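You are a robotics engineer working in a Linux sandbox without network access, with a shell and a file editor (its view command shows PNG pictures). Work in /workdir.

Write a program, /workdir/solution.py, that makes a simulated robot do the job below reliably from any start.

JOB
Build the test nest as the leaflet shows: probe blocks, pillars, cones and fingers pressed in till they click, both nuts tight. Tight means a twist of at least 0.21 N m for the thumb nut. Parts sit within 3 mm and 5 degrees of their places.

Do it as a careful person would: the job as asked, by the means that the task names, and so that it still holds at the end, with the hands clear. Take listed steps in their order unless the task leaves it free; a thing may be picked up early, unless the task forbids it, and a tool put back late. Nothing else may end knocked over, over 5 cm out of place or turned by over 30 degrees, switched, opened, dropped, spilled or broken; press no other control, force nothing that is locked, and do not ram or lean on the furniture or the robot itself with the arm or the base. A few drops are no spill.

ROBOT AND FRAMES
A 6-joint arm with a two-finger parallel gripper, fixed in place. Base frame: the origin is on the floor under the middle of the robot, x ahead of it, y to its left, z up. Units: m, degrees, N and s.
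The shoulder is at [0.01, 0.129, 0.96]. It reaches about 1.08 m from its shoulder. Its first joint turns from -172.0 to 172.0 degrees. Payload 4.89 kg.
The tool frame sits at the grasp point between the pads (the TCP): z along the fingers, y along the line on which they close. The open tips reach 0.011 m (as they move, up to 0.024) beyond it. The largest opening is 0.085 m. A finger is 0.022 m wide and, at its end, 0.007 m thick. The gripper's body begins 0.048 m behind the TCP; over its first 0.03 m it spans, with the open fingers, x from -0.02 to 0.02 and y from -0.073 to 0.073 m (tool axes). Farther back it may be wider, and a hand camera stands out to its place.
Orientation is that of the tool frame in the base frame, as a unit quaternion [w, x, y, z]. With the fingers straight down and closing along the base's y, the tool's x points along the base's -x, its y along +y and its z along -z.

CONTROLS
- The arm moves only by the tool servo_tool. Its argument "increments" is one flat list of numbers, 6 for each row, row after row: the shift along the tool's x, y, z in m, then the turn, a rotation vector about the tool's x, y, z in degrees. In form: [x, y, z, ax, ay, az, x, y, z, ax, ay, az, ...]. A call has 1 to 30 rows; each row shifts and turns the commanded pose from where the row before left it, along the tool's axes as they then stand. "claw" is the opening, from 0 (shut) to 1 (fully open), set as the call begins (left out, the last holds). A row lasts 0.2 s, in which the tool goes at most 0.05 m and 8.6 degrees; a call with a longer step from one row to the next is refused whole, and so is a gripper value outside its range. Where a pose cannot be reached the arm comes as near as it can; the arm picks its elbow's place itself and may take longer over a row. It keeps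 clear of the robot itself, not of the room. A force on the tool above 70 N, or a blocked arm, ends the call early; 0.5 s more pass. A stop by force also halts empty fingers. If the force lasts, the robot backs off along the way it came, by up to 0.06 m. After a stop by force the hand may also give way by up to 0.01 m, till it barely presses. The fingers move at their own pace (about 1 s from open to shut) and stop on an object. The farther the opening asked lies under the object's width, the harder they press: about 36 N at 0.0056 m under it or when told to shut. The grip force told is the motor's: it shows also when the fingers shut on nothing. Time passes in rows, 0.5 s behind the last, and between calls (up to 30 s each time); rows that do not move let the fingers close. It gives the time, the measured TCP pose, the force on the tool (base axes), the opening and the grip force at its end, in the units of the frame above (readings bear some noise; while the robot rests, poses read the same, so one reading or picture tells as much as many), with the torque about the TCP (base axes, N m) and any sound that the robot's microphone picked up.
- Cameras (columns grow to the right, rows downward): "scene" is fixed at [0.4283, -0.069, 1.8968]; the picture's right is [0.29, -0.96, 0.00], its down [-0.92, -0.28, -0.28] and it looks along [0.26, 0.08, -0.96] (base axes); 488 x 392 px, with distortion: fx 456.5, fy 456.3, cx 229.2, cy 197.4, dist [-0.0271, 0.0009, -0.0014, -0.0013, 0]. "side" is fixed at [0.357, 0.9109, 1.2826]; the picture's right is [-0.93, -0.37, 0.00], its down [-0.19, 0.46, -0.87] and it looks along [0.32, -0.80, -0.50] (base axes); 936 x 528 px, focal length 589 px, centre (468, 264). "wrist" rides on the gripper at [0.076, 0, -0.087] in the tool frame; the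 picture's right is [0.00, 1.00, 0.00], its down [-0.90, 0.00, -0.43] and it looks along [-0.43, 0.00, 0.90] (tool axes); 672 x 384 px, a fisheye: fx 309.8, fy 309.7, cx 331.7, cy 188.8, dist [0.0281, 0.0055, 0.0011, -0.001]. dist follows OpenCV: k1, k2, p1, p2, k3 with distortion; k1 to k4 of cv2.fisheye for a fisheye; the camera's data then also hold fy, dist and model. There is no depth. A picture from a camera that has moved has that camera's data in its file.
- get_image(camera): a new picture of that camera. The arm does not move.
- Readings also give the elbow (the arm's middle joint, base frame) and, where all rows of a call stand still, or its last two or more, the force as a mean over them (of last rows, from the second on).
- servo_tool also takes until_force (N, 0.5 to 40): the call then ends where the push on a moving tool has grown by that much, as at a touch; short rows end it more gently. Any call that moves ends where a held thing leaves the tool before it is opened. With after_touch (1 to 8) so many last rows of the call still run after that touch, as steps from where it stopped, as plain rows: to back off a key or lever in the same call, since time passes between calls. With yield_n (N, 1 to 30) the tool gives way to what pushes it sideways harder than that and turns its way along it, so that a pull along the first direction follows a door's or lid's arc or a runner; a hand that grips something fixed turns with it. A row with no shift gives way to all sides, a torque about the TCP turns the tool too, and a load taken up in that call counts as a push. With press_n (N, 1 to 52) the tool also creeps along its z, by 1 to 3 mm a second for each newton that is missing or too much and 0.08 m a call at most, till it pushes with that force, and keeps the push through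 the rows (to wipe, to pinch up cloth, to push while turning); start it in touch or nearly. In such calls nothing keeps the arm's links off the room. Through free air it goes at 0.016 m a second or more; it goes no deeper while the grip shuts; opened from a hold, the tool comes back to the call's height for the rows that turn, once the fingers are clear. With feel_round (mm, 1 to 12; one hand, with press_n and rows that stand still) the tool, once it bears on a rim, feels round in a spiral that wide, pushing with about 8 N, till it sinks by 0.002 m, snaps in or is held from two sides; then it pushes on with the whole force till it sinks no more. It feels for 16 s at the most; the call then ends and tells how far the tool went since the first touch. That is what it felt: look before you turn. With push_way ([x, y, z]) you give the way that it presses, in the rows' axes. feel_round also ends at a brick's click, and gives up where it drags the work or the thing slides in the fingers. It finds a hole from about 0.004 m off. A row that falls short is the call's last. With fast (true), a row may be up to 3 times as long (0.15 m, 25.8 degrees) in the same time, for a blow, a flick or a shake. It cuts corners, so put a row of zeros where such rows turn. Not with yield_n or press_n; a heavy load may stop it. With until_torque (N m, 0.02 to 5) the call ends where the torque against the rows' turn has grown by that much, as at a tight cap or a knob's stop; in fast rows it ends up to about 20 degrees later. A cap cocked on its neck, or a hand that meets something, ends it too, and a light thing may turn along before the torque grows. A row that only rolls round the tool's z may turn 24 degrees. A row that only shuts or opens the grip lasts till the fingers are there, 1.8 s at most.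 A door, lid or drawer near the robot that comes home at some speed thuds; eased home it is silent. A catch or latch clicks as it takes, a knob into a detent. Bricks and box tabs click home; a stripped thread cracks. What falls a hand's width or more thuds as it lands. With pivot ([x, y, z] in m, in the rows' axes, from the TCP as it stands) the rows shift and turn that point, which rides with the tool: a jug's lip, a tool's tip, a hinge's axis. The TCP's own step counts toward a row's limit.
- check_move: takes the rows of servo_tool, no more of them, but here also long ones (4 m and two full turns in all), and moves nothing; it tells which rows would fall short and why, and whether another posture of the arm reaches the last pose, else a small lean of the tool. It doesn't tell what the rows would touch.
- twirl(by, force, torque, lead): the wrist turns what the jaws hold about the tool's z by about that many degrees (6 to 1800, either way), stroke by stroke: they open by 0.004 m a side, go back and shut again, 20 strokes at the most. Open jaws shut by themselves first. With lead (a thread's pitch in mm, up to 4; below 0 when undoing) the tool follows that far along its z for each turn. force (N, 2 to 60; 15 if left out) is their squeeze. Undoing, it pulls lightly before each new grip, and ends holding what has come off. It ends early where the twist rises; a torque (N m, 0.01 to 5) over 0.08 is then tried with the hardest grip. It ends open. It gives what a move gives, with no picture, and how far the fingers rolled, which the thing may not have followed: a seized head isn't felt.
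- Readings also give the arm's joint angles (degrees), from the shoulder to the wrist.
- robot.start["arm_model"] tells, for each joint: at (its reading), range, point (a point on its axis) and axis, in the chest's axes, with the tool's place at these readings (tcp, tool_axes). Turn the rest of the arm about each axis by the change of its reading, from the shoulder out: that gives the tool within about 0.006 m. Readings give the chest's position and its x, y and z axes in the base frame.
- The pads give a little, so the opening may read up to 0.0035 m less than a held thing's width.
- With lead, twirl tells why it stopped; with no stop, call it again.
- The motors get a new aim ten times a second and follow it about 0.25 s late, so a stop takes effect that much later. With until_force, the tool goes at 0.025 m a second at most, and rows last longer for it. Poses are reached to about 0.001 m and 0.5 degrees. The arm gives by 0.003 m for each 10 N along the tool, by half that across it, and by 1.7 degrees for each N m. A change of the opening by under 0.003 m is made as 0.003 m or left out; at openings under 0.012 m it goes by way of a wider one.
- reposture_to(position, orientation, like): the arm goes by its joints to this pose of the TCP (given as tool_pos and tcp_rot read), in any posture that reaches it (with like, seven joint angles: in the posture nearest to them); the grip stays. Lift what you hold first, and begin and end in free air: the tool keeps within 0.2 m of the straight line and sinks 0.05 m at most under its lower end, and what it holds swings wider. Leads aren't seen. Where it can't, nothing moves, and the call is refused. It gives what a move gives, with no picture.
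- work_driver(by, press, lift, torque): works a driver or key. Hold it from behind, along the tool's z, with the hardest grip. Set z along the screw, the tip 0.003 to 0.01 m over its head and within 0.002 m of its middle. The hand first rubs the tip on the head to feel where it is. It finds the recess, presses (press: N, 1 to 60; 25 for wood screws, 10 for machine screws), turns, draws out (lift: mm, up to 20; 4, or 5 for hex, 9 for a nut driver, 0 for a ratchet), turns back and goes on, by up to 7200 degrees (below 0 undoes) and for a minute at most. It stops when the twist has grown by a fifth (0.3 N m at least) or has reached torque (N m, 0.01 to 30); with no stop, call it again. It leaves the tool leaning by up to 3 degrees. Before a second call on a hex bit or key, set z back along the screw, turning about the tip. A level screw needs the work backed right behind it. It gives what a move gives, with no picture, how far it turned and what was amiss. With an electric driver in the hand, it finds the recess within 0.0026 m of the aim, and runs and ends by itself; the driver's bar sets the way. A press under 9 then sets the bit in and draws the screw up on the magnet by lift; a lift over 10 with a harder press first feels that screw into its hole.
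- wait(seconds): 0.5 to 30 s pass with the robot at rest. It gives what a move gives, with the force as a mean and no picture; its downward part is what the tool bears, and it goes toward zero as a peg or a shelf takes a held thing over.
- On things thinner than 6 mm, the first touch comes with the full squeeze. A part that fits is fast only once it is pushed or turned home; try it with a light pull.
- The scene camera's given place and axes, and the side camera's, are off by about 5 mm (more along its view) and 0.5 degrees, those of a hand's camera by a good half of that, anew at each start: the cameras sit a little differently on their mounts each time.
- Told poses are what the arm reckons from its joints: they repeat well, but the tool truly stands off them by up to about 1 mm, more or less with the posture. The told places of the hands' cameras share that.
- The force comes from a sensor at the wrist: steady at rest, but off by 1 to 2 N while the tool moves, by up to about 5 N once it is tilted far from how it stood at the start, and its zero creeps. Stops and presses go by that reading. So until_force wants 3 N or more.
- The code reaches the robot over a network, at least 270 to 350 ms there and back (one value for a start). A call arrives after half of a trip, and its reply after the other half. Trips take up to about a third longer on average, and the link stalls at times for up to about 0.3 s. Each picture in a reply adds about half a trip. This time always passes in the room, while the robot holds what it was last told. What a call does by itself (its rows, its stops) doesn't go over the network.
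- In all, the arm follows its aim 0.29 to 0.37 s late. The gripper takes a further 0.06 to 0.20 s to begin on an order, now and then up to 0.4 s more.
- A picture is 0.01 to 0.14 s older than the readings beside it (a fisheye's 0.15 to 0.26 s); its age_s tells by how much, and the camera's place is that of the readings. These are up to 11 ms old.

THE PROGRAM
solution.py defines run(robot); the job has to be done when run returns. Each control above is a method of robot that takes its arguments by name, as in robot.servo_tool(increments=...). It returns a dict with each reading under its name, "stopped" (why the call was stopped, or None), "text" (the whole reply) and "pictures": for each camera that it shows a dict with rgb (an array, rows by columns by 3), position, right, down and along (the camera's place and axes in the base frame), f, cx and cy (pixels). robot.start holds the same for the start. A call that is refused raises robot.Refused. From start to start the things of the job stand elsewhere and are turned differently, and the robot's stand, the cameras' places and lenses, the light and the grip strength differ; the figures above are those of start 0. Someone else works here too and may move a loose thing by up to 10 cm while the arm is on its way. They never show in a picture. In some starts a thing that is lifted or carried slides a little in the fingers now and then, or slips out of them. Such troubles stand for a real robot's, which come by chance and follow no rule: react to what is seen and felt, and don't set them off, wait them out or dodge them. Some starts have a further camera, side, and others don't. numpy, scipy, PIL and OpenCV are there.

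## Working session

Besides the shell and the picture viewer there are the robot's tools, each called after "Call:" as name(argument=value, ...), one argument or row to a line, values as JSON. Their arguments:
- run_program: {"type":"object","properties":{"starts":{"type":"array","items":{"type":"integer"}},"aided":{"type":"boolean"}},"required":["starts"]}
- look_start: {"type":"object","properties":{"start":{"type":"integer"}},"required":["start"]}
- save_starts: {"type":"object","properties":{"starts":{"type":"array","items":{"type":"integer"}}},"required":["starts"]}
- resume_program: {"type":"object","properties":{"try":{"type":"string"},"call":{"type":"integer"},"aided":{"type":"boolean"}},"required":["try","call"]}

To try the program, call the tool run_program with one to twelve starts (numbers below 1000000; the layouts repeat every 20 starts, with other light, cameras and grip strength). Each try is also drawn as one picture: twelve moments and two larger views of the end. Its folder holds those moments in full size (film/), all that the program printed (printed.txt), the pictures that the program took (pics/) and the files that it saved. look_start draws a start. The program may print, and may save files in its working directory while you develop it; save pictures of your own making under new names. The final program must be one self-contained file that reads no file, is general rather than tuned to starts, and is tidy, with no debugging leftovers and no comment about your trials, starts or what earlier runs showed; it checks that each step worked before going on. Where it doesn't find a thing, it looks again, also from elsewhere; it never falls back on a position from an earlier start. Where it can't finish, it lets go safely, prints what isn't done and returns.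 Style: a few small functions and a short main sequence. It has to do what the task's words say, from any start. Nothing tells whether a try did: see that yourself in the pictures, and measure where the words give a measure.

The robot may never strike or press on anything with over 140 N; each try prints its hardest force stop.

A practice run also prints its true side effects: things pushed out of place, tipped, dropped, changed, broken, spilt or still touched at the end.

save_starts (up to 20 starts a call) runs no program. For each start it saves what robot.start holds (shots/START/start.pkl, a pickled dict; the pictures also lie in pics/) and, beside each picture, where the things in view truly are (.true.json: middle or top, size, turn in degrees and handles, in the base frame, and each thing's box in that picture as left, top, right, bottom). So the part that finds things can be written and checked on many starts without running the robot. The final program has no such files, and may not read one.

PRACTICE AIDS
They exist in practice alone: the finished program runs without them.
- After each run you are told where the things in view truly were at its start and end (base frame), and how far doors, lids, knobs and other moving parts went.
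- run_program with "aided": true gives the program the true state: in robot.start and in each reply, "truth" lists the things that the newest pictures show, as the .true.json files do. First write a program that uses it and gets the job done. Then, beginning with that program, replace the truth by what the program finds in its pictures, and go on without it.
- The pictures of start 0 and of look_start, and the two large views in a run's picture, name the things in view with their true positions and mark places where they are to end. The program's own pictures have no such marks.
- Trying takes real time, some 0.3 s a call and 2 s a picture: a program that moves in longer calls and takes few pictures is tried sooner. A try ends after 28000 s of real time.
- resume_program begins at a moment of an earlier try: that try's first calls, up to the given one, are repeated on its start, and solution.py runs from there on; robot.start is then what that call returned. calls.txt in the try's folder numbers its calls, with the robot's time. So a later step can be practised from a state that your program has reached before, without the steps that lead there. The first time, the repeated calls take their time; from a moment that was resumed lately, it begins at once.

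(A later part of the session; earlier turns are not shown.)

```bash
cd /workdir; cat src/c_vision* src/d_find*
```

```text
# ------------------------------------------------------------------ pictures

SHADES = {  # weights of red, green and blue that make a colour stand out
    'red': (1.2, -2, .8), 'blue': (-1.5, 0, 1.5), 'gold': (.7, .7, -1.4), 'orange': (1, 0, -1),
    'olive': (0, 2, -2), 'green': (-1.5, 3, -1.5), 'lime': (-1, 1, 0), 'pale': (-.5, -.5, 1),
    'white': (.3, .5, 1.2), 'dark': (-.33, -.33, -.33), 'hole': (-.33, -.33, -.33)}


@dataclass
class Lens:
    """What is learnt about the hand camera: the error of its mount and its colour cast."""
    mount: np.ndarray = field(default_factory=lambda: np.eye(4))
    tint: np.ndarray = field(default_factory=lambda: np.ones(3))
    calibrated: bool = False


class View:
    """A picture of the hand camera, with the fingers masked out."""

    def __init__(self, picture, lens, opening):
        self.rgb, self.lens, self.shades = picture['rgb'], lens, {}
        axes = np.array([picture['right'], picture['down'], picture['along']]).T
        self.told = pose(Rotation.from_matrix(axes).as_matrix(), 1000 * np.array(picture['position']))
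        self.focal = np.array([picture['f'], picture['fy']])
        self.middle = np.array([picture['cx'], picture['cy']])
        self.bend = np.r_[picture['dist'][::-1], 1]
        self.free = np.zeros(self.rgb.shape[:2], np.uint8)
        self.free[4:-4, 4:-4] = norm(np.mgrid[4:self.rgb.shape[0] - 4, 4:self.rgb.shape[1] - 4].T - self.middle[::-1], axis=2).T < 350
        self.hide(finger_solids(opening), self.told @ inv(CAMERA))

    def hide(self, solids, T):
        """Mask out what some solids at a pose cover."""
        for solid in solids:
            hull = cv2.convexHull(self.pixels(placed(T, solid)).round().astype(np.int32))
            cv2.fillConvexPoly(self.free, hull, 0)
            cv2.polylines(self.free, [hull], True, 0, 4 if self.lens.calibrated else 30)

    @property
    def pose(self):
        return self.told @ self.lens.mount

    def pixels(self, points):
        q = placed(inv(self.pose), points)
        r = np.hypot(q[..., 0], q[..., 1]) + 1e-9
        a = np.arctan2(r, q[..., 2])
        return q[..., :2] * (a * np.polyval(self.bend, a * a) / r)[..., None] * self.focal + self.middle

    def shows(self, uv):
        return sample(self.free, uv) > 0

    def shade(self, name):
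        """How strongly each pixel has a colour, or for 'light' how bright its surroundings are."""
        if name not in self.shades:
            rgb = self.rgb / np.float32(self.lens.tint)
            if name == 'light':
                self.shades[name] = cv2.GaussianBlur(rgb.max(axis=2), (0, 0), 2.5) + 15
            else:
                self.shades[name] = cv2.GaussianBlur(rgb @ np.float32(SHADES[name]), (0, 0), 0.7)
        return self.shades[name]


def sample(image, uv):
    """The image's values at an array of places, 0 outside it."""
    flat = np.float32(uv).reshape(-1, 2)
    grid = np.resize(flat, (len(flat) // 512 + 1, 512, 2))
    values = cv2.remap(image, grid, None, cv2.INTER_LINEAR)
    return values.reshape(-1, *image.shape[2:])[:len(flat)].reshape(*uv.shape[:-1], *image.shape[2:])


# ------------------------------------------------------------------ fitting outlines

def rim(corners):
    """The silhouette of a convex shape given in camera axes: its corners in order, or None if unseen."""
    if corners[:, 2].min() < 10:
        return None
    if is_flat(corners):
        facing = unit(np.cross(corners[1] - corners[0], corners[2] - corners[1])) @ unit(corners.mean(axis=0))
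        if facing > -0.2:
            return None
    return corners[cv2.convexHull(np.float32(corners[:, :2] / corners[:, 2:]), returnPoints=False).ravel()]


def is_flat(corners):
    return abs((corners - corners[0]) @ unit(np.cross(corners[1] - corners[0], corners[2] - corners[1]))).max() < 1e-3


def covered(loop, points):
    a, p = loop[:, :2] / loop[:, 2:], points[:, :2] / points[:, 2:]
    side, to = unit(np.roll(a, -1, axis=0) - a), p[:, None] - a
    return (side[:, 0] * to[..., 1] - side[:, 1] * to[..., 0] > -0.003).all(axis=1)


def outline(marks, T, view, ground=None):
    """Points along the visible outlines of a thing at pose T: {shade: (points, pixels, outward normals)}."""
    to_camera = inv(view.pose) @ T
    loops = [(shade, rim(placed(to_camera, corners)), is_flat(corners)) for shade, corners in marks]
    loops = [entry for entry in loops if entry[1] is not None]
    found = {}
    for shade, loop, _ in loops:
        closed = np.r_[loop, loop[:1]]
        run = np.r_[0, np.cumsum(norm(np.diff(closed[:, :2] / closed[:, 2:], axis=0), axis=1))]
        count = int(np.clip(run[-1] * view.focal[0] / 2, 12, 70))
        at = (np.arange(count) + 0.5) * run[-1] / count
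        edge = np.searchsorted(run, at) - 1
        along = closed[edge + 1] - closed[edge]
        points = closed[edge] + along * ((at - run[edge]) / (run[edge + 1] - run[edge]))[:, None]
        keep = np.ones(count, bool)
        for other_shade, other, flat in loops:
            if other is not loop and other_shade == shade and not flat:
                keep &= ~covered(other, points)
        found.setdefault(shade, []).append(np.stack([points, points + 0.1 * unit(along)])[:, keep])
    for shade, pairs in found.items():
        points, ahead = placed(view.pose, np.concatenate(pairs, axis=1))
        uv = view.pixels(points)
        normal = unit(view.pixels(ahead) - uv)[:, ::-1] * (1, -1)
        keep = view.shows(uv)
        if ground is not None:
            keep &= ground.in_sight(points, view.pose[:3, 3])
        found[shade] = points[keep], uv[keep], normal[keep]
    return {shade: entry for shade, entry in found.items() if len(entry[0])}


def edge_strength(view, shade, uv, normal):
    """From 0 to 1, how clearly the shade falls off along the normals at these pixels."""
    image, across = view.shade(shade), normal[..., ::-1] * (1, -1)
    fall = sample(image, uv - normal) - sample(image, uv + normal)
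    skew = abs(sample(image, uv - across) - sample(image, uv + across))
    contrast = np.maximum(fall - skew, 0) / (sample(view.shade('light'), uv) + 1)
    return contrast ** 2 / (contrast ** 2 + 0.07 ** 2)


def edge_offsets(view, shade, uv, normal, reach):
    """How far along each normal the picture has its edge, and how clear that edge is."""
    steps = np.arange(-reach - 1, reach + 1.1, 0.5)
    profile = sample(view.shade(shade), uv[:, None] + steps[:, None] * normal[:, None])
    fall, steps = profile[:, :-2] - profile[:, 2:], steps[1:-1]
    peak = (fall[:, 1:-1] >= fall[:, :-2]) & (fall[:, 1:-1] > fall[:, 2:])
    best = 1 + np.argmax(peak * fall[:, 1:-1] / (1 + (steps[1:-1] / reach) ** 2), axis=1)
    rows = np.arange(len(uv))
    left, top, right = (fall[rows, best + k] for k in (-1, 0, 1))
    offset = steps[best] + np.clip(0.25 * (right - left) / (2 * top - left - right + 1e-6), -0.25, 0.25)
    return offset, peak[rows, best - 1] * edge_strength(view, shade, uv + offset[:, None] * normal, normal)


def leverage(frame, points, pull):
    """How pixels respond when the points shift and turn along the axes of a frame."""
    R = frame[:3, :3]
    return np.c_[pull @ R, np.radians(np.cross(points - frame[:3, 3], pull) @ R)]


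def fit(marks, T, views, slack, reach=4, ground=None, frame=None, mount_slack=None):
    """Refine a pose so that the marks' outlines lie on the pictures' edges.

    slack tells how far it may shift and turn along the axes of frame (the room's, if none is given).
    With mount_slack the camera's mount is refined along with it.
    """
    frame = pose(place=T[:3, 3]) if frame is None else frame
    prior = np.r_[slack, np.zeros(6) if mount_slack is None else mount_slack]
    stiffness, state = np.diag(1 / (prior ** 2 + 1e-10)), np.zeros(12)
    start, lens = inv(frame) @ T, views[0].lens
    mount = lens.mount
    for span in np.maximum(reach * np.array([1, 1, 0.7, 0.5, 0.3, 0.2]), 1.5):
        rows = []
        for view in views:
            for shade, (points, uv, normal) in outline(marks, T, view, ground).items():
                pull = np.stack([((view.pixels(points + 0.1 * d) - uv) * normal).sum(axis=1) for d in (X, Y, Z)], 1) * 10
                rows.append(np.c_[leverage(frame @ twist(state[:6]), points, pull), -leverage(view.pose, points, pull),
                                  np.transpose(edge_offsets(view, shade, uv, normal, span))])
        if not rows:
            break
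        rows = np.concatenate(rows)
        J, offset, clarity, step = rows[:, :12], rows[:, 12], rows[:, 13], np.zeros(12)
        for scale in (span, span / 2, span / 3, span / 3):
            weighted = J.T * (0.6 * clarity / (1 + ((offset - J @ step) / scale) ** 2) ** 2)
            step = np.linalg.solve(weighted @ J + stiffness, weighted @ offset - stiffness @ state)
        state += step
        T = frame @ twist(state[:6]) @ start
        if mount_slack is not None:
            lens.mount = mount @ twist(state[6:])
    return T


def agreement(marks, T, views, ground=None):
    """From 0 to 1, how much of the marks' outlines the pictures bear out."""
    strengths = [edge_strength(view, shade, uv, normal) for view in views
                 for shade, (_, uv, normal) in outline(marks, T, view, ground).items()]
    return sum(s.sum() for s in strengths) / (sum(map(len, strengths)) + 5)


def slide(marks, T, views, shifts):
    """The shift of a pose that the pictures bear out best: (agreement, pose)."""
    total, count = np.zeros(len(shifts)), 5
    middle = placed(T, marks[0][1].mean(axis=0))
    for view in views:
        moves = view.pixels(middle + shifts) - view.pixels(middle)
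        for shade, (_, uv, normal) in outline(marks, T, view).items():
            total += edge_strength(view, shade, uv[::2] + moves[:, None], normal[::2]).sum(axis=1)
            count += len(uv[::2])
    return total.max() / count, shift(*shifts[total.argmax()]) @ T


def tinge(kind, T, views):
    """From 0 to 1, how well a kind's telling spots have their shade, in the worst view that shows them."""
    shares = []
    for view in views if kind.spots else []:
        to_camera = inv(view.pose) @ T
        body = rim(placed(to_camera, kind.solids[0]))
        shown = [(shade, view.pixels(placed(T, points))) for shade, points in kind.spots
                 if body is not None and covered(body, placed(to_camera, points)).mean() < 0.5]
        shares.append(max((np.clip(sample(view.shade(shade), uv) / (sample(view.shade('light'), uv) + 1), 0, 0.5).mean() * 2
                           for shade, uv in shown), default=np.nan))
    return np.nanmean(shares) if np.isfinite(shares).any() else 0.2 * bool(kind.spots)


# ------------------------------------------------------------------ what stands on the table

class Ground:
    """The height of the table and of the things on it, on a grid of 1 mm."""
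    CORNER, SIZE = np.array([200, -800]), np.array([1050, 1650])

    def __init__(self, things, clutter=()):
        height = np.full(self.SIZE, TABLE, np.float32)
        for x, y in self.cells(np.reshape(clutter, (-1, 3))):
            height[x - 2:x + 3, y - 2:y + 3] = TABLE + 16
        self.heights = {0: height}
        self.holes = [placed(thing.pose, shape.mean(axis=0)) for thing in things
                      for shade, shape in thing.marks if shade == 'hole']
        for thing in things:
            for solid in thing.kind.solids:
                self.add(placed(thing.pose, solid))

    def cells(self, points):
        return np.clip((points[..., :2] - self.CORNER).round().astype(int), 0, self.SIZE - 1)

    def add(self, corners):
        cells = self.cells(corners)
        low, high = cells.min(axis=0), cells.max(axis=0) + 1
        inside = np.zeros(high - low, np.uint8)
        cv2.fillConvexPoly(inside, cv2.convexHull(np.int32(cells - low)[:, ::-1].copy()), 1)
        x, y = np.nonzero(inside) + low[:, None]
        top = np.full(len(x), corners[:, 2].max())
        for a, b, c, d in ConvexHull(corners).equations:
            if c > 0.4:
                top = np.minimum(top, -(a * (x + self.CORNER[0]) + b * (y + self.CORNER[1]) + d) / c)
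        self.heights[0][x, y] = np.maximum(self.heights[0][x, y], top)

    def at(self, points, spread=0):
        """The greatest height within spread of each point."""
        if spread not in self.heights:
            kernel = cv2.getStructuringElement(cv2.MORPH_ELLIPSE, (2 * spread + 1,) * 2)
            self.heights[spread] = cv2.dilate(self.heights[0], kernel)
        cells = self.cells(points)
        return self.heights[spread][cells[..., 0], cells[..., 1]]

    def clearance(self, points, spread):
        return (points[:, 2] - self.at(points, spread)).min()

    def takes(self, thing, within):
        """Whether there is a hole under each of a thing's pegs."""
        return all(any(norm((placed(thing.pose, X * x) - hole)[:2]) < within for hole in self.holes)
                   for x in thing.kind.pegs)

    def in_sight(self, points, eye):
        rays = points[:, None] + np.arange(6, 100, 4)[:, None] * unit(eye - points)[:, None]
        return (rays[..., 2] > self.at(rays) - 1).all(axis=1)


# ------------------------------------------------------------------ finding things in pictures

def mosaic(views, ground, lift, step):
    """A map of what lies that high over the ground, the table's colour as 1, and its cells' places.

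    Each cell comes from the view that sees it most nearly from above.
    """
    xs, ys = np.arange(340, 1120, step), np.arange(-720, 760, step)
    places = np.stack(np.broadcast_arrays(xs[:, None], ys, 0), axis=-1).astype(np.float32)
    places[..., 2] = ground.at(places) + lift
    image, slant = np.ones(places.shape, np.float32), np.full(places.shape[:2], 1.0)
    for view in views:
        x, y, height = view.pose[:3, 3] - (0, 0, TABLE)
        here = np.hypot(xs[:, None] - x, ys - y) / height
        cells = here < slant
        uv = view.pixels(places[cells])
        cells[cells.copy()] = shown = view.shows(uv)
        white = np.percentile(view.rgb[40:230, 100:570].mean(axis=2), 70) * view.lens.tint
        image[cells], slant[cells] = sample(view.rgb, uv[shown]) / white, here[cells]
    return image, places


def patches(image, shade, shapes, step):
    """Where a mosaic shows the outline of these shapes in that shade, the clearest first: (cell, yaw)."""
    values = cv2.GaussianBlur(image @ np.float32(SHADES[shade]), (0, 0), 1)
    slopes = np.gradient(values) / (cv2.GaussianBlur(image.max(axis=2), (0, 0), 2) + 0.1)
    slopes /= np.hypot(*slopes) + (0.04 if shade in ('white', 'dark') else 0.1)
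    radius = norm(np.concatenate(shapes)[:, :2], axis=1).max()
    reach = int(radius / step) + 3
    best, best_yaw = np.zeros(values.shape), np.zeros(values.shape)
    for yaw in np.arange(0, 360 if len(shapes) > 1 else 180, np.clip(350 / radius, 3, 30)):
        footprint = np.zeros((8 * (2 * reach + 1),) * 2, np.float32)
        for shape in shapes:
            corners = 8 * (placed(turn(Z, yaw), shape)[:, 1::-1] / step + reach + 0.5)
            cv2.fillConvexPoly(footprint, cv2.convexHull(np.int32(corners)), 1)
        edges = np.gradient(cv2.resize(footprint, None, fx=1 / 8, fy=1 / 8, interpolation=cv2.INTER_AREA))
        response = sum(cv2.filter2D(slope, -1, edge) for slope, edge in zip(slopes, edges)) / np.hypot(*edges).sum()
        best_yaw[response > best] = yaw
        best = np.maximum(best, response)
    peaks = np.argwhere((best == ndimage.maximum_filter(best, int(min(1.4 * radius, 30) / step))) & (best > 0.15))
    return [(cell, best_yaw[cell]) for cell in sorted(map(tuple, peaks), key=lambda cell: -best[cell])]


def nearest_views(views, point, number):
    seeing = [view for view in views if view.shows(view.pixels(point + tile(20, 20, 0))).all()]
    return sorted(seeing, key=lambda view: norm(view.pose[:3, 3] - point))[:number]


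def guesses(kind, stance, place, yaws=None):
    """Things at rest with their plainest mark over a place on a top, turned in each of these ways."""
    x, y, _ = placed(stance.rest, stance.marks[0][1]).mean(axis=0)
    if yaws is None:
        yaws = [0] if is_round(kind) and stance.rest[2, 2] > 0.9 else range(0, 360, 15)
    return [Thing(kind, stance.marks, shift(*place) @ turn(Z, yaw) @ shift(-x, -y) @ stance.rest) for yaw in yaws]


def is_round(kind):
    return len(kind.solids[0]) > 8


def is_upright(thing):
    return thing.pose[2, 2] > 0.9


def merit(thing, views, weight=0.3):
    return thing.score + weight * tinge(thing.kind, thing.pose, views)


def doubt(thing, ground):
    """What it takes off a block's score that its pegs would stick into something."""
    if ground is None or not thing.kind.spots or is_upright(thing) and ground.takes(thing, 4):
        return 0
    return 0.1 * (ground.clearance(placed(thing.pose, [(x, 0, -8) for x in thing.kind.pegs]), 0) < -1)


def shifts_within(reach, step, heights=(0,)):
    line = np.arange(-reach, reach + 0.1, step)
    return np.array(list(product(line, line, heights)))


def refined(thing, views, ground):
    """A thing whose pose is roughly right, fitted to the pictures."""
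    kind, T = thing.kind, thing.pose
    slack = (10, 10, 0, 0, 0, 5) if kind in FIXTURES else (5, 5, 5, 10, 10, 10) if len(views) > 1 else (5, 5, 1, 1, 1, 10)
    if kind.large:
        T = fit(thing.marks[:1], T, views, slack, 10, ground, pose(place=thing.middle))
        T = slide(thing.marks, T, views, shifts_within(9, 1.5))[1]
    T = fit(thing.marks, T, views, slack, 4, ground, pose(place=placed(T, kind.middle)))
    return replace(thing, pose=T, score=agreement(thing.marks, T, views, ground) * (angle(thing.pose[2, :3], T[2, :3]) < 45))


def match(things, views, reach, ground=None):
    """The one of several rough guesses that, once refined, fits the pictures best."""
    large, stances = things[0].kind.large, {}
    shifts = shifts_within(reach, 2) if large else shifts_within(reach, 1.5, (0, 7, 14))
    for thing in things:
        thing.score, thing.pose = slide(thing.marks[:1] if large else thing.marks, thing.pose, views, shifts)
        stances.setdefault(tuple(thing.pose[2, :3].round(2)), []).append(thing)
    best = [thing for alike in stances.values()
            for thing in sorted(alike, key=lambda thing: -merit(thing, views))[:max(2, 4 // len(stances))]]
    return max((refined(thing, views, ground) for thing in best),
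               key=lambda thing: merit(thing, views, 0.15) - doubt(thing, ground))


def settled(thing, views, ground):
    """The thing laid flat on the top under it, if the pictures allow that."""
    kind, up = thing.kind, thing.pose[2, :3]
    flat = np.eye(3)[abs(up).argmax()] * np.sign(up[abs(up).argmax()])
    if is_round(kind) and not flat[2]:
        flat = unit(up * (1, 1, 0))
    T = aligned(thing.pose, flat, Z, kind.middle)
    gap = placed(T, kind.solids[0])[:, 2].min() - ground.at(thing.middle)
    rests = -9 < gap < 3
    T = fit(thing.marks, raised(T, -gap * rests), views, (2, 2, 0.6 if rests else 2, 0, 0, 5), 3, ground, pose(place=thing.middle))
    laid = replace(thing, pose=T, score=agreement(thing.marks, T, views, ground))
    allowed = 0 if kind.large else 0.08 if rests or flat[2] else 0.02
    return laid if laid.score - doubt(laid, ground) > thing.score - allowed and angle(up, flat) < 12 else thing


def likely_poses(thing, ground):
    """The ways in which a thing may lie about where it was last seen."""
    kind, rough = thing.kind, [replace(thing)]
    if kind is BAR:
        level = shift(*thing.middle) @ turn(Z, np.degrees(np.arctan2(*thing.pose[1::-1, 0])))
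        rough += [Thing(BAR, BAR_EDGE if roll else BAR_TOP, level @ turn(X, roll) @ shift(*-BAR.middle), seated=thing.seated)
                  for roll in (0, -25, 25)]
    elif not kind.large:
        place = np.r_[thing.middle[:2], ground.at(thing.middle)]
        stances = kind.stances + [replace(kind.stances[0], rest=shift(z=6) @ turn(X, 20) @ kind.stances[0].rest)] * bool(kind.spots)
        rough += [guess for stance in stances for guess in guesses(kind, stance, place)]
    return [guess for guess in rough if not (kind is CONE and is_upright(guess) and not ground.takes(guess, 12))] or rough


def identify(thing, views, ground, reach):
    """The thing that close pictures show about where one was seen before, whichever way it lies.

    One that stands with no holes for its pegs is taken to stand on its head.
    """
    found = settled(match(likely_poses(thing, ground), views, reach, ground), views, ground)
    found.score *= is_possible(found, ground)
    if is_upright(found) and not ground.takes(found, 4):
        found.pose = found.pose @ shift(*found.kind.middle) @ turn(X, 180) @ shift(*-found.kind.middle)
    return found


def is_possible(thing, ground):
    """Whether a thing can be where it seems to be: not sunk into a top, in mid-air, or balanced on its peg."""
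    if thing.kind is CONE and is_upright(thing) and not ground.takes(thing, 6):
        return False
    return thing.kind.large or (thing.middle[2] - ground.at(thing.middle) > 2
                                and ground.clearance(placed(thing.pose, thing.kind.solids[0]), 0) < 19)


def covers(thing, point, margin=0):
    """Whether a point lies over or under the box around a thing."""
    corners = placed(thing.pose, np.concatenate(thing.kind.solids))
    return cv2.pointPolygonTest(cv2.convexHull(np.float32(corners[:, :2])), np.float32(point[:2]).tolist(), True) > -margin


def is_same_place(thing, other):
    return not other.kind.large and norm(thing.middle - other.middle) < 10


def plausibility(thing, known, ground):
    """From 0 to 1: a small thing is hardly a known one again, or the edge of a large one."""
    under = [other.kind for other in known if not thing.kind.large and covers(other, thing.middle, 3)]
    if not is_possible(thing, ground) or FINGER in under:
        return 0
    return 0.7 if {BASE, CARRIER, BAR} & set(under) else 1


def templates(kind):
    """How a kind shows in a mosaic: (stance, shapes, that mosaic's lift and step)."""
    if kind is LEAFLET:
        yield from ((kind.stances[0], [tile(91, depth, 0)], (40, 3)) for depth in (35, 55))
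        return
    for stance in kind.stances:
        shade, first = stance.marks[0][0], placed(stance.rest, stance.marks[0][1])
        shapes = [placed(stance.rest, shape) - first.mean(axis=0) for s, shape in stance.marks if s == shade]
        lift = min(first[:, 2].mean() // 4 * 4 + 2, 40)
        yield (stance, shapes[:1], (24, 3)) if kind.large else (stance, shapes, (lift, 1.5))


def search(kind, views, known, ground, mosaics):
    """All that looks like a kind in pictures of the whole table and is not a known thing, the likeliest first."""
    others = [thing for thing in known if kind.large or thing.kind not in (BASE, HOLDER, CARRIER, BAR)]
    found = []
    for stance, shapes, setting in templates(kind):
        if setting not in mosaics:
            mosaics[setting] = mosaic(views, ground, *setting)
        image, places = mosaics[setting]
        neutral = cv2.blur(np.float32(np.ptp(image, axis=2) < 0.15), (int(240 / setting[1]),) * 2)
        peaks = (peak for peak in patches(image, stance.marks[0][0], shapes, setting[1])
                 if neutral[peak[0]] > 0.45 - 0.25 * (kind is CARRIER) and not any(covers(thing, places[peak[0]]) for thing in others))
        for cell, yaw in islice(peaks, 20 if kind.large else 8 + 3 * kind.count):
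            near = nearest_views(views, places[cell], 3 if views[0].lens.calibrated else 1)
            if not near:
                continue
            yaws = range(-120, -59, 6) if kind is LEAFLET else (yaw, yaw + 180) if kind.large else None
            thing = match(guesses(kind, stance, places[cell] - (0, 0, setting[0]), yaws), near, 16 if kind.large else 6)
            thing.score = merit(thing, near) * plausibility(thing, known, ground)
            found.append(thing)
            if sum(thing.score > 0.7 for thing in found) >= kind.count:
                break
    found.sort(key=lambda thing: -thing.score)
    return [thing for i, thing in enumerate(found) if not any(covers(better, thing.middle) for better in found[:i])]
```

```bash
cd /workdir; cat lg.py | head -40; ls runs | tail -40; python lg.py 017_start41 10 10 -q | head -60
```

```text
"""lg.py RUN [from_step [to_step]] [-q (no calls) | -v (all calls)]"""
import sys,re,glob
a=[x for x in sys.argv[1:] if x[0]!='-']; q='-q' in sys.argv; v='-v' in sys.argv
lo=int(a[1]) if len(a)>1 else -1; hi=int(a[2]) if len(a)>2 else 99
for f in sorted(glob.glob(f'/workdir/runs/{a[0]}*/out.txt')):
    print('==',f.split('/')[-2]); st=-1; seen=''
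    for l in open(f):
        l=l.rstrip()
        if l.startswith('STEP'): st=int(l.split()[1])
        if not lo<=st<=hi and not l.startswith('END'): continue
        if l.startswith(('  File','    ~','    ^','Traceback')): continue
        m=re.search(r'hardest press of base, trunk or arm so far: \d+ N( \| stops so far: \d+)?|stops so far: \d+',l)
        if m:
            l=l.replace(m.group(0),'' if m.group(0)==seen else 'HIT stopped '+m.group(0)[-28:]); seen=m.group(0)
        l=re.sub(r'(stopped in row \d+: [^|]*?) *(\|.*)? \1',r'\1 \2',l).replace('the tool went since the first touch','went')
        if re.match(r'   [.-] c\d',l):
            if not v and "'until_force': 5" in l and ' n11 ' in l and 'stopped' not in l: continue
            if q: continue
            if not v and not re.search(r"until|press|stopped|heard|'claw': 0.0|by",l): continue
            if not v and "'claw': 0.0" in l and ' o0.0' in l and 'stopped' not in l: continue
        l=re.sub(r'mean force: \[.*?\]','',l); l=re.sub(r'; the commanded pose (is now the measured one|now lies on the row.*?got)','',l)
        l=l.replace('the force on the tool changed by as much as was asked','TOUCH').replace('stopped in row','r').replace('np.float64','').replace("'",'').replace('it sank and bears again, or is held from two sides','SANK')
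        if not v: l=re.sub(r' M\[.*?\]','',l)
        print(re.sub(r' +',' ',l)[:260])
011_start37
012_start21
012_start25
012_start34
012_start36
013_start34
014_start34
015_start20
015_start23
015_start24
015_start27
015_start30
015_start31
015_start33
015_start38
015_start39
015_start42
015_start45
015_start57
016_start20
017_start41
017_start46
017_start47
017_start48
017_start49
017_start51
017_start52
017_start53
017_start54
017_start55
017_start56
017_start58
018_start41
018_start46
018_start48
018_start49
018_start54
018_start55
018_start56
018_start57
== 017_start41
STEP 10 cone c556 t1282 real1955 cpu110
 inspect p128 cone [649.9 572.1 745.8] tilt91 yaw44 sc0.65 -> cone [650.6 572. 746. ] tilt90 yaw44 sc0.78
 truth guide cone [ -99.5 -231.1 16. ] tilt 90 size [0.012, 0.012, 0.026]
 move cone set_down goal [ 8.7 -0. 6. ] up0.0 w12 worth0.83 short0.0 spread5 pick tilt0 cam-0.0 slant0 at [646.9 568.6 764.3]
Trying again: no free way leads there.
Trying again: no free way leads there.
Trying again: no free way leads there.
Trying again: no free way leads there.
Trying again: no free way leads there.
Trying again: no free way leads there.
Trying again: no free way leads there.
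Trying again: no free way leads there.
Trying again: no free way leads there.
Trying again: no free way leads there.
Trying again: no free way leads there.
Trying again: no free way leads there.
Trying again: no free way leads there.
Trying again: no free way leads there.
Trying again: no free way leads there.
Trying again: no free way leads there.
Stopped: the cone could not be fitted. Not fitted: cone, cone, board, sleeve, sleeve, press bar, thumb nut, thumb nut, finger, finger.
END step 10 t1347 real2026 cpu119 end
```

```bash
cd /workdir; python lg.py 017_start51 10 11 -q | cut -c1-220 | head -120
```

```text
== 017_start51
STEP 10 cone c422 t1003 real1549 cpu104
 inspect p105 cone [925.1 -33.4 747.3] tilt93 yaw-126 sc0.54 -> cone [928.7 -29.6 745.8] tilt90 yaw52 sc0.77
 truth guide cone [-61.1 1.9 54.2] tilt 0 size [0.012, 0.012, 0.026]
 move cone set_down goal [ 8.7 -0. 6. ] up0.0 w12 worth0.83 short0.0 spread5 pick tilt5 cam0.1 slant5 at [926.7 -32.3 765. ]
 aim p106 held [-0.2 0.8 0.2 0. -0. 0. ] sc0.51>0.62 T [751.4 207.3 780.8]
 truth guide cone [ 83.5 -209.5 14.9] tilt 0 size [0.012, 0.012, 0.026]
 inspect p108 cone [749.4 210.7 761. ] tilt90 yaw120 sc1.00 -> cone [749.7 212.1 761. ] tilt90 yaw119 sc0.94
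 truth guide cone [ 82.6 -211.5 39. ] tilt 0 size [0.012, 0.012, 0.026]
 move cone set_down goal [-25. -40. 0.] up1.0 w12 worth0.06 short3.3 spread5 pick tilt20 cam-0.3 slant70 at [746.9 217.1 781.7]
 aim p109 held [ 0.3 2.9 -0.4 -0.2 0. 0. ] sc0.01>0.49 T [710.8 257.2 771.2]
 truth guide cone [ 119.6 -237.7 17.6] tilt 0 size [0.012, 0.012, 0.026]
 inspect p111 cone [714.4 235.8 765. ] tilt0 yaw15 sc1.00 -> cone [714.4 237.3 765. ] tilt0 yaw14 sc0.92
 truth guide cone [ 119.6 -239.3 38.3] tilt 0 size [0.012, 0.012, 0.026]
 move cone press_in goal [ 40. -61.5 8. ] up1.0 w12 worth0.54 short0.0 spread5 pick tilt0 cam-0.0 slant0 at [714.4 237.3 781.3]
 aim p112 held [-0.2 -0.4 -1.1 -0. 0. 0. ] sc0.14>0.27 T [ 743. -109.3 820.4]
 truth guide cone [ 92.4 106.4 -22.4] tilt 0 size [0.012, 0.012, 0.026]
STEP 11 cone c473 t1121 real1731 cpu111
 inspect p114 cone [1055.2 -309.6 746.1] tilt90 yaw-106 sc0.52 -> None (cone [ 892.8 -199.1 746. ] tilt90 yaw42 sc0.31)
 inspect p116 cone [619.5 154.6 744.4] tilt89 yaw-79 sc0.44 -> None (cone [515.5 118.2 746. ] tilt90 yaw-79 sc0.35)
 inspect p120 cone [881.9 565.5 746. ] tilt90 yaw-9 sc0.55 -> None (cone [826.8 703.9 746. ] tilt90 yaw-169 sc0.48)
 inspect p120 cone [981.1 609.3 744.9] tilt90 yaw-3 sc0.32 -> None (cone [826.8 703.9 746. ] tilt90 yaw-169 sc0.48)
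 inspect p122 cone [799.3 599. 748.6] tilt93 yaw168 sc0.31 -> None (cone [800.3 599. 746. ] tilt90 yaw-7 sc0.30)
 survey p140 mount [ 3.6 -2.7 -2.8 0.3 0.1 0. ]
 base [804.5 -69.2 750.5] tilt0 yaw-90 sc0.77
 holder [754.4 210.7 747.5] tilt0 yaw-90 sc0.85
 leaflet [1059. -94.2 871.4] tilt0 yaw-96 sc0.92
 red block [822.6 -29.2 771.5] tilt0 yaw-0 sc1.00
 yellow block [ 826.5 -103.2 771.5] tilt0 yaw90 sc1.00
 blue block [776.5 -69.1 771.5] tilt0 yaw90 sc1.00
 pillar [862.6 8.8 773.5] tilt0 yaw-30 sc1.00
 pillar [ 862.4 -147.2 773.5] tilt0 yaw165 sc1.00
 pillar [746.6 8.9 773.5] tilt0 yaw-0 sc1.00
 pillar [ 746.4 -147.1 773.5] tilt0 yaw180 sc1.00
 carrier plate [804.5 -69.2 790. ] tilt0 yaw-90 sc1.00
 cone [866.1 -29.2 804. ] tilt0 yaw-0 sc1.00
 cone [834.6 -0.2 804. ] tilt0 yaw-15 sc1.00
 cone [ 743. -109.1 804. ] tilt0 yaw-45 sc1.00
 board [ 828.4 -285.2 756.5] tilt1 yaw-73 sc0.82
 press bar [672.8 -74.5 761. ] tilt1 yaw91 sc0.81
 thumb nut [ 970.9 -413.4 746.1] tilt2 yaw0 sc0.85
 thumb nut [ 661. -554.3 752.9] tilt0 yaw-0 sc0.74
 finger [859.3 182.8 812.1] tilt0 yaw-1 sc0.94
 finger [859.2 238.7 812.7] tilt1 yaw-0 sc0.93
 sleeve [ 792.1 -524.5 760. ] tilt2 yaw-0 sc0.89
 sleeve [ 894.1 -596.2 759.9] tilt1 yaw1 sc0.63
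 hints [(finger, 0.33), (sleeve, 0.5), (sleeve, 0.4), (sleeve, 0.35), (sleeve, 0.3), (cone, 0.28)]
 inspect p142 cone [865.1 -29. 802.3] tilt90 yaw-0 sc0.28 -> None (cone [865.5 -28.8 803.7] tilt0 yaw1 sc0.90)
 survey p160 mount [ 3.6 -2.7 -2.8 0.3 0.1 0. ]
 base [804.5 -69.2 750.5] tilt0 yaw-90 sc0.77
 holder [754.4 210.7 747.5] tilt0 yaw-90 sc0.85
 leaflet [1059. -94.2 871.4] tilt0 yaw-96 sc0.92
 red block [822.6 -29.2 771.5] tilt0 yaw-0 sc1.00
 yellow block [ 826.5 -103.2 771.5] tilt0 yaw90 sc1.00
 blue block [776.5 -69.1 771.5] tilt0 yaw90 sc1.00
 pillar [862.6 8.8 773.5] tilt0 yaw-30 sc1.00
 pillar [ 862.4 -147.2 773.5] tilt0 yaw165 sc1.00
 pillar [746.6 8.9 773.5] tilt0 yaw-0 sc1.00
 pillar [ 746.4 -147.1 773.5] tilt0 yaw180 sc1.00
 carrier plate [804.5 -69.2 790. ] tilt0 yaw-90 sc1.00
 cone [866.1 -29.2 804. ] tilt0 yaw-0 sc1.00
 cone [834.6 -0.2 804. ] tilt0 yaw-15 sc1.00
 cone [ 743. -109.1 804. ] tilt0 yaw-45 sc1.00
 board [ 829. -285. 755.9] tilt2 yaw-73 sc0.83
 press bar [673. -74.8 761.2] tilt5 yaw-89 sc0.78
 thumb nut [ 665. -555.9 746.7] tilt6 yaw1 sc0.84
 thumb nut [ 968.8 -412.5 750.1] tilt7 yaw1 sc0.84
 finger [859.3 182.8 812.1] tilt2 yaw0 sc0.82
 finger [859.3 238.9 812.5] tilt1 yaw-0 sc0.81
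 sleeve [ 792.7 -523.8 759.2] tilt2 yaw-0 sc0.65
 sleeve [ 894.5 -596.9 759.6] tilt0 yaw-0 sc0.57
 cone [835.6 704.5 745.8] tilt88 yaw176 sc0.56
 hints [(finger, 0.33), (sleeve, 0.42), (sleeve, 0.38), (sleeve, 0.38), (sleeve, 0.34), (cone, 0.35), (cone, 0.33), (cone, 0.31), (cone, 0.29)]
 inspect p164 cone [615.1 702. 752.2] tilt90 yaw-180 sc0.49 -> None (cone [556.1 577.5 746. ] tilt90 yaw-77 sc0.54)
 inspect p164 cone [835.6 704.5 745.8] tilt88 yaw176 sc0.56 -> None (cone [556.1 577.5 746. ] tilt90 yaw-77 sc0.54)
 inspect p168 cone [832.3 705.1 746.1] tilt90 yaw-165 sc0.59 -> None (cone [1006.5 610.9 746. ] tilt90 yaw173 sc0.45)
 inspect p168 cone [1049.9 580.3 752. ] tilt90 yaw-166 sc0.35 -> None (cone [1006.5 610.9 746. ] tilt90 yaw173 sc0.45)
 inspect p170 cone [ 713.4 -718.2 742.3] tilt93 yaw65 sc0.33 -> None (cone [ 719.7 -728.4 746. ] tilt90 yaw-106 sc0.28)
 inspect p174 cone [ 571.6 -384.3 759.7] tilt90 yaw1 sc0.50 -> None (cone [ 522. -324.2 754.7] tilt90 yaw75 sc0.31)
 inspect p174 cone [ 693.5 -424.8 745.1] tilt90 yaw-180 sc0.31 -> None (cone [ 522. -324.2 754.7] tilt90 yaw75 sc0.31)
 inspect p176 cone [789.8 36.3 809. ] tilt91 yaw-178 sc0.29 -> None (cone [738.8 -18.1 800. ] tilt90 yaw82 sc0.54)
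 survey p194 mount [ 3.6 -2.7 -2.8 0.3 0.1 0. ]
 base [804.5 -69.2 750.5] tilt0 yaw-90 sc0.77
 holder [754.4 210.7 747.5] tilt0 yaw-90 sc0.85
 leaflet [1059. -94.2 871.4] tilt0 yaw-96 sc0.92
 red block [822.6 -29.2 771.5] tilt0 yaw-0 sc1.00
 yellow block [ 826.5 -103.2 771.5] tilt0 yaw90 sc1.00
 blue block [776.5 -69.1 771.5] tilt0 yaw90 sc1.00
 pillar [862.6 8.8 773.5] tilt0 yaw-30 sc1.00
 pillar [ 862.4 -147.2 773.5] tilt0 yaw165 sc1.00
 pillar [746.6 8.9 773.5] tilt0 yaw-0 sc1.00
 pillar [ 746.4 -147.1 773.5] tilt0 yaw180 sc1.00
 carrier plate [804.5 -69.2 790. ] tilt0 yaw-90 sc1.00
 cone [866.1 -29.2 804. ] tilt0 yaw-0 sc1.00
 cone [834.6 -0.2 804. ] tilt0 yaw-15 sc1.00
 cone [ 743. -109.1 804. ] tilt0 yaw-45 sc1.00
 board [ 828. -285. 757.2] tilt1 yaw-72 sc0.81
 press bar [673. -74.5 761.8] tilt3 yaw-89 sc0.80
 thumb nut [ 971.8 -413.3 747.5] tilt15 yaw2 sc0.81
 thumb nut [ 665. -556.1 745.9] tilt1 yaw1 sc0.80
 finger [859.3 182.7 812.5] tilt1 yaw-0 sc0.86
 finger [859.2 239. 812.4] tilt2 yaw1 sc0.84
 sleeve [ 792.2 -524.5 759.4] tilt1 yaw0 sc0.88
 sleeve [ 894.1 -596.4 759.2] tilt1 yaw0 sc0.63
 cone [ 611.8 -714.5 753. ] tilt90 yaw-59 sc0.59
 hints [(press bar, 0.36), (finger, 0.26), (sleeve, 0.49), (sleeve, 0.43), (sleeve, 0.42), (sleeve, 0.39), (cone, 0.33), (cone, 0.31), (cone, 0.31), (cone, 0.3)]
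 inspect p196 cone [ 611.8 -714.5 753. ] tilt90 yaw-59 sc0.59 -> None (cone [ 649.4 -698.8 757.7] tilt90 yaw-169 sc0.27)
 inspect p200 cone [970.9 704.6 745.9] tilt90 yaw3 sc0.58 -> cone [971.3 704.4 746. ] tilt90 yaw11 sc0.50
 truth guide cone [-134.2 -704.5 54. ] tilt 0 size [0.012, 0.012, 0.026]
 inspect p200 cone [1039. 591.9 744.6] tilt90 yaw-167 sc0.33 -> cone [971.3 704.4 746. ] tilt90 yaw11 sc0.50
 truth guide cone [-134.2 -704.5 54. ] tilt 0 size [0.012, 0.012, 0.026]
 track base [-1.5 3.1 0. -0. -0. 0.1]
 inspect p204 cone [722.9 -91.9 781. ] tilt90 yaw139 sc0.53 -> None (cone [865.6 -28.7 804. ] tilt0 yaw-1 sc0.62)
 inspect p204 cone [ 811. -195.2 757.3] tilt92 yaw16 sc0.31 -> None (cone [865.6 -28.7 804. ] tilt0 yaw-1 sc0.62)
 inspect p206 cone [805.7 588.1 748.5] tilt91 yaw-164 sc0.31 -> None (cone [915.9 607.4 746. ] tilt90 yaw168 sc0.31)
 inspect p208 cone [ 948.6 -717.9 745.2] tilt88 yaw-163 sc0.30 -> None (cone [ 995.3 -716.2 746. ] tilt90 yaw-20 sc0.30)
Stopped: no cone can be taken. Not fitted: cone, board, sleeve, sleeve, press bar, thumb nut, thumb nut, finger, finger.
END step 11 t1621 real2414 cpu231 end
```

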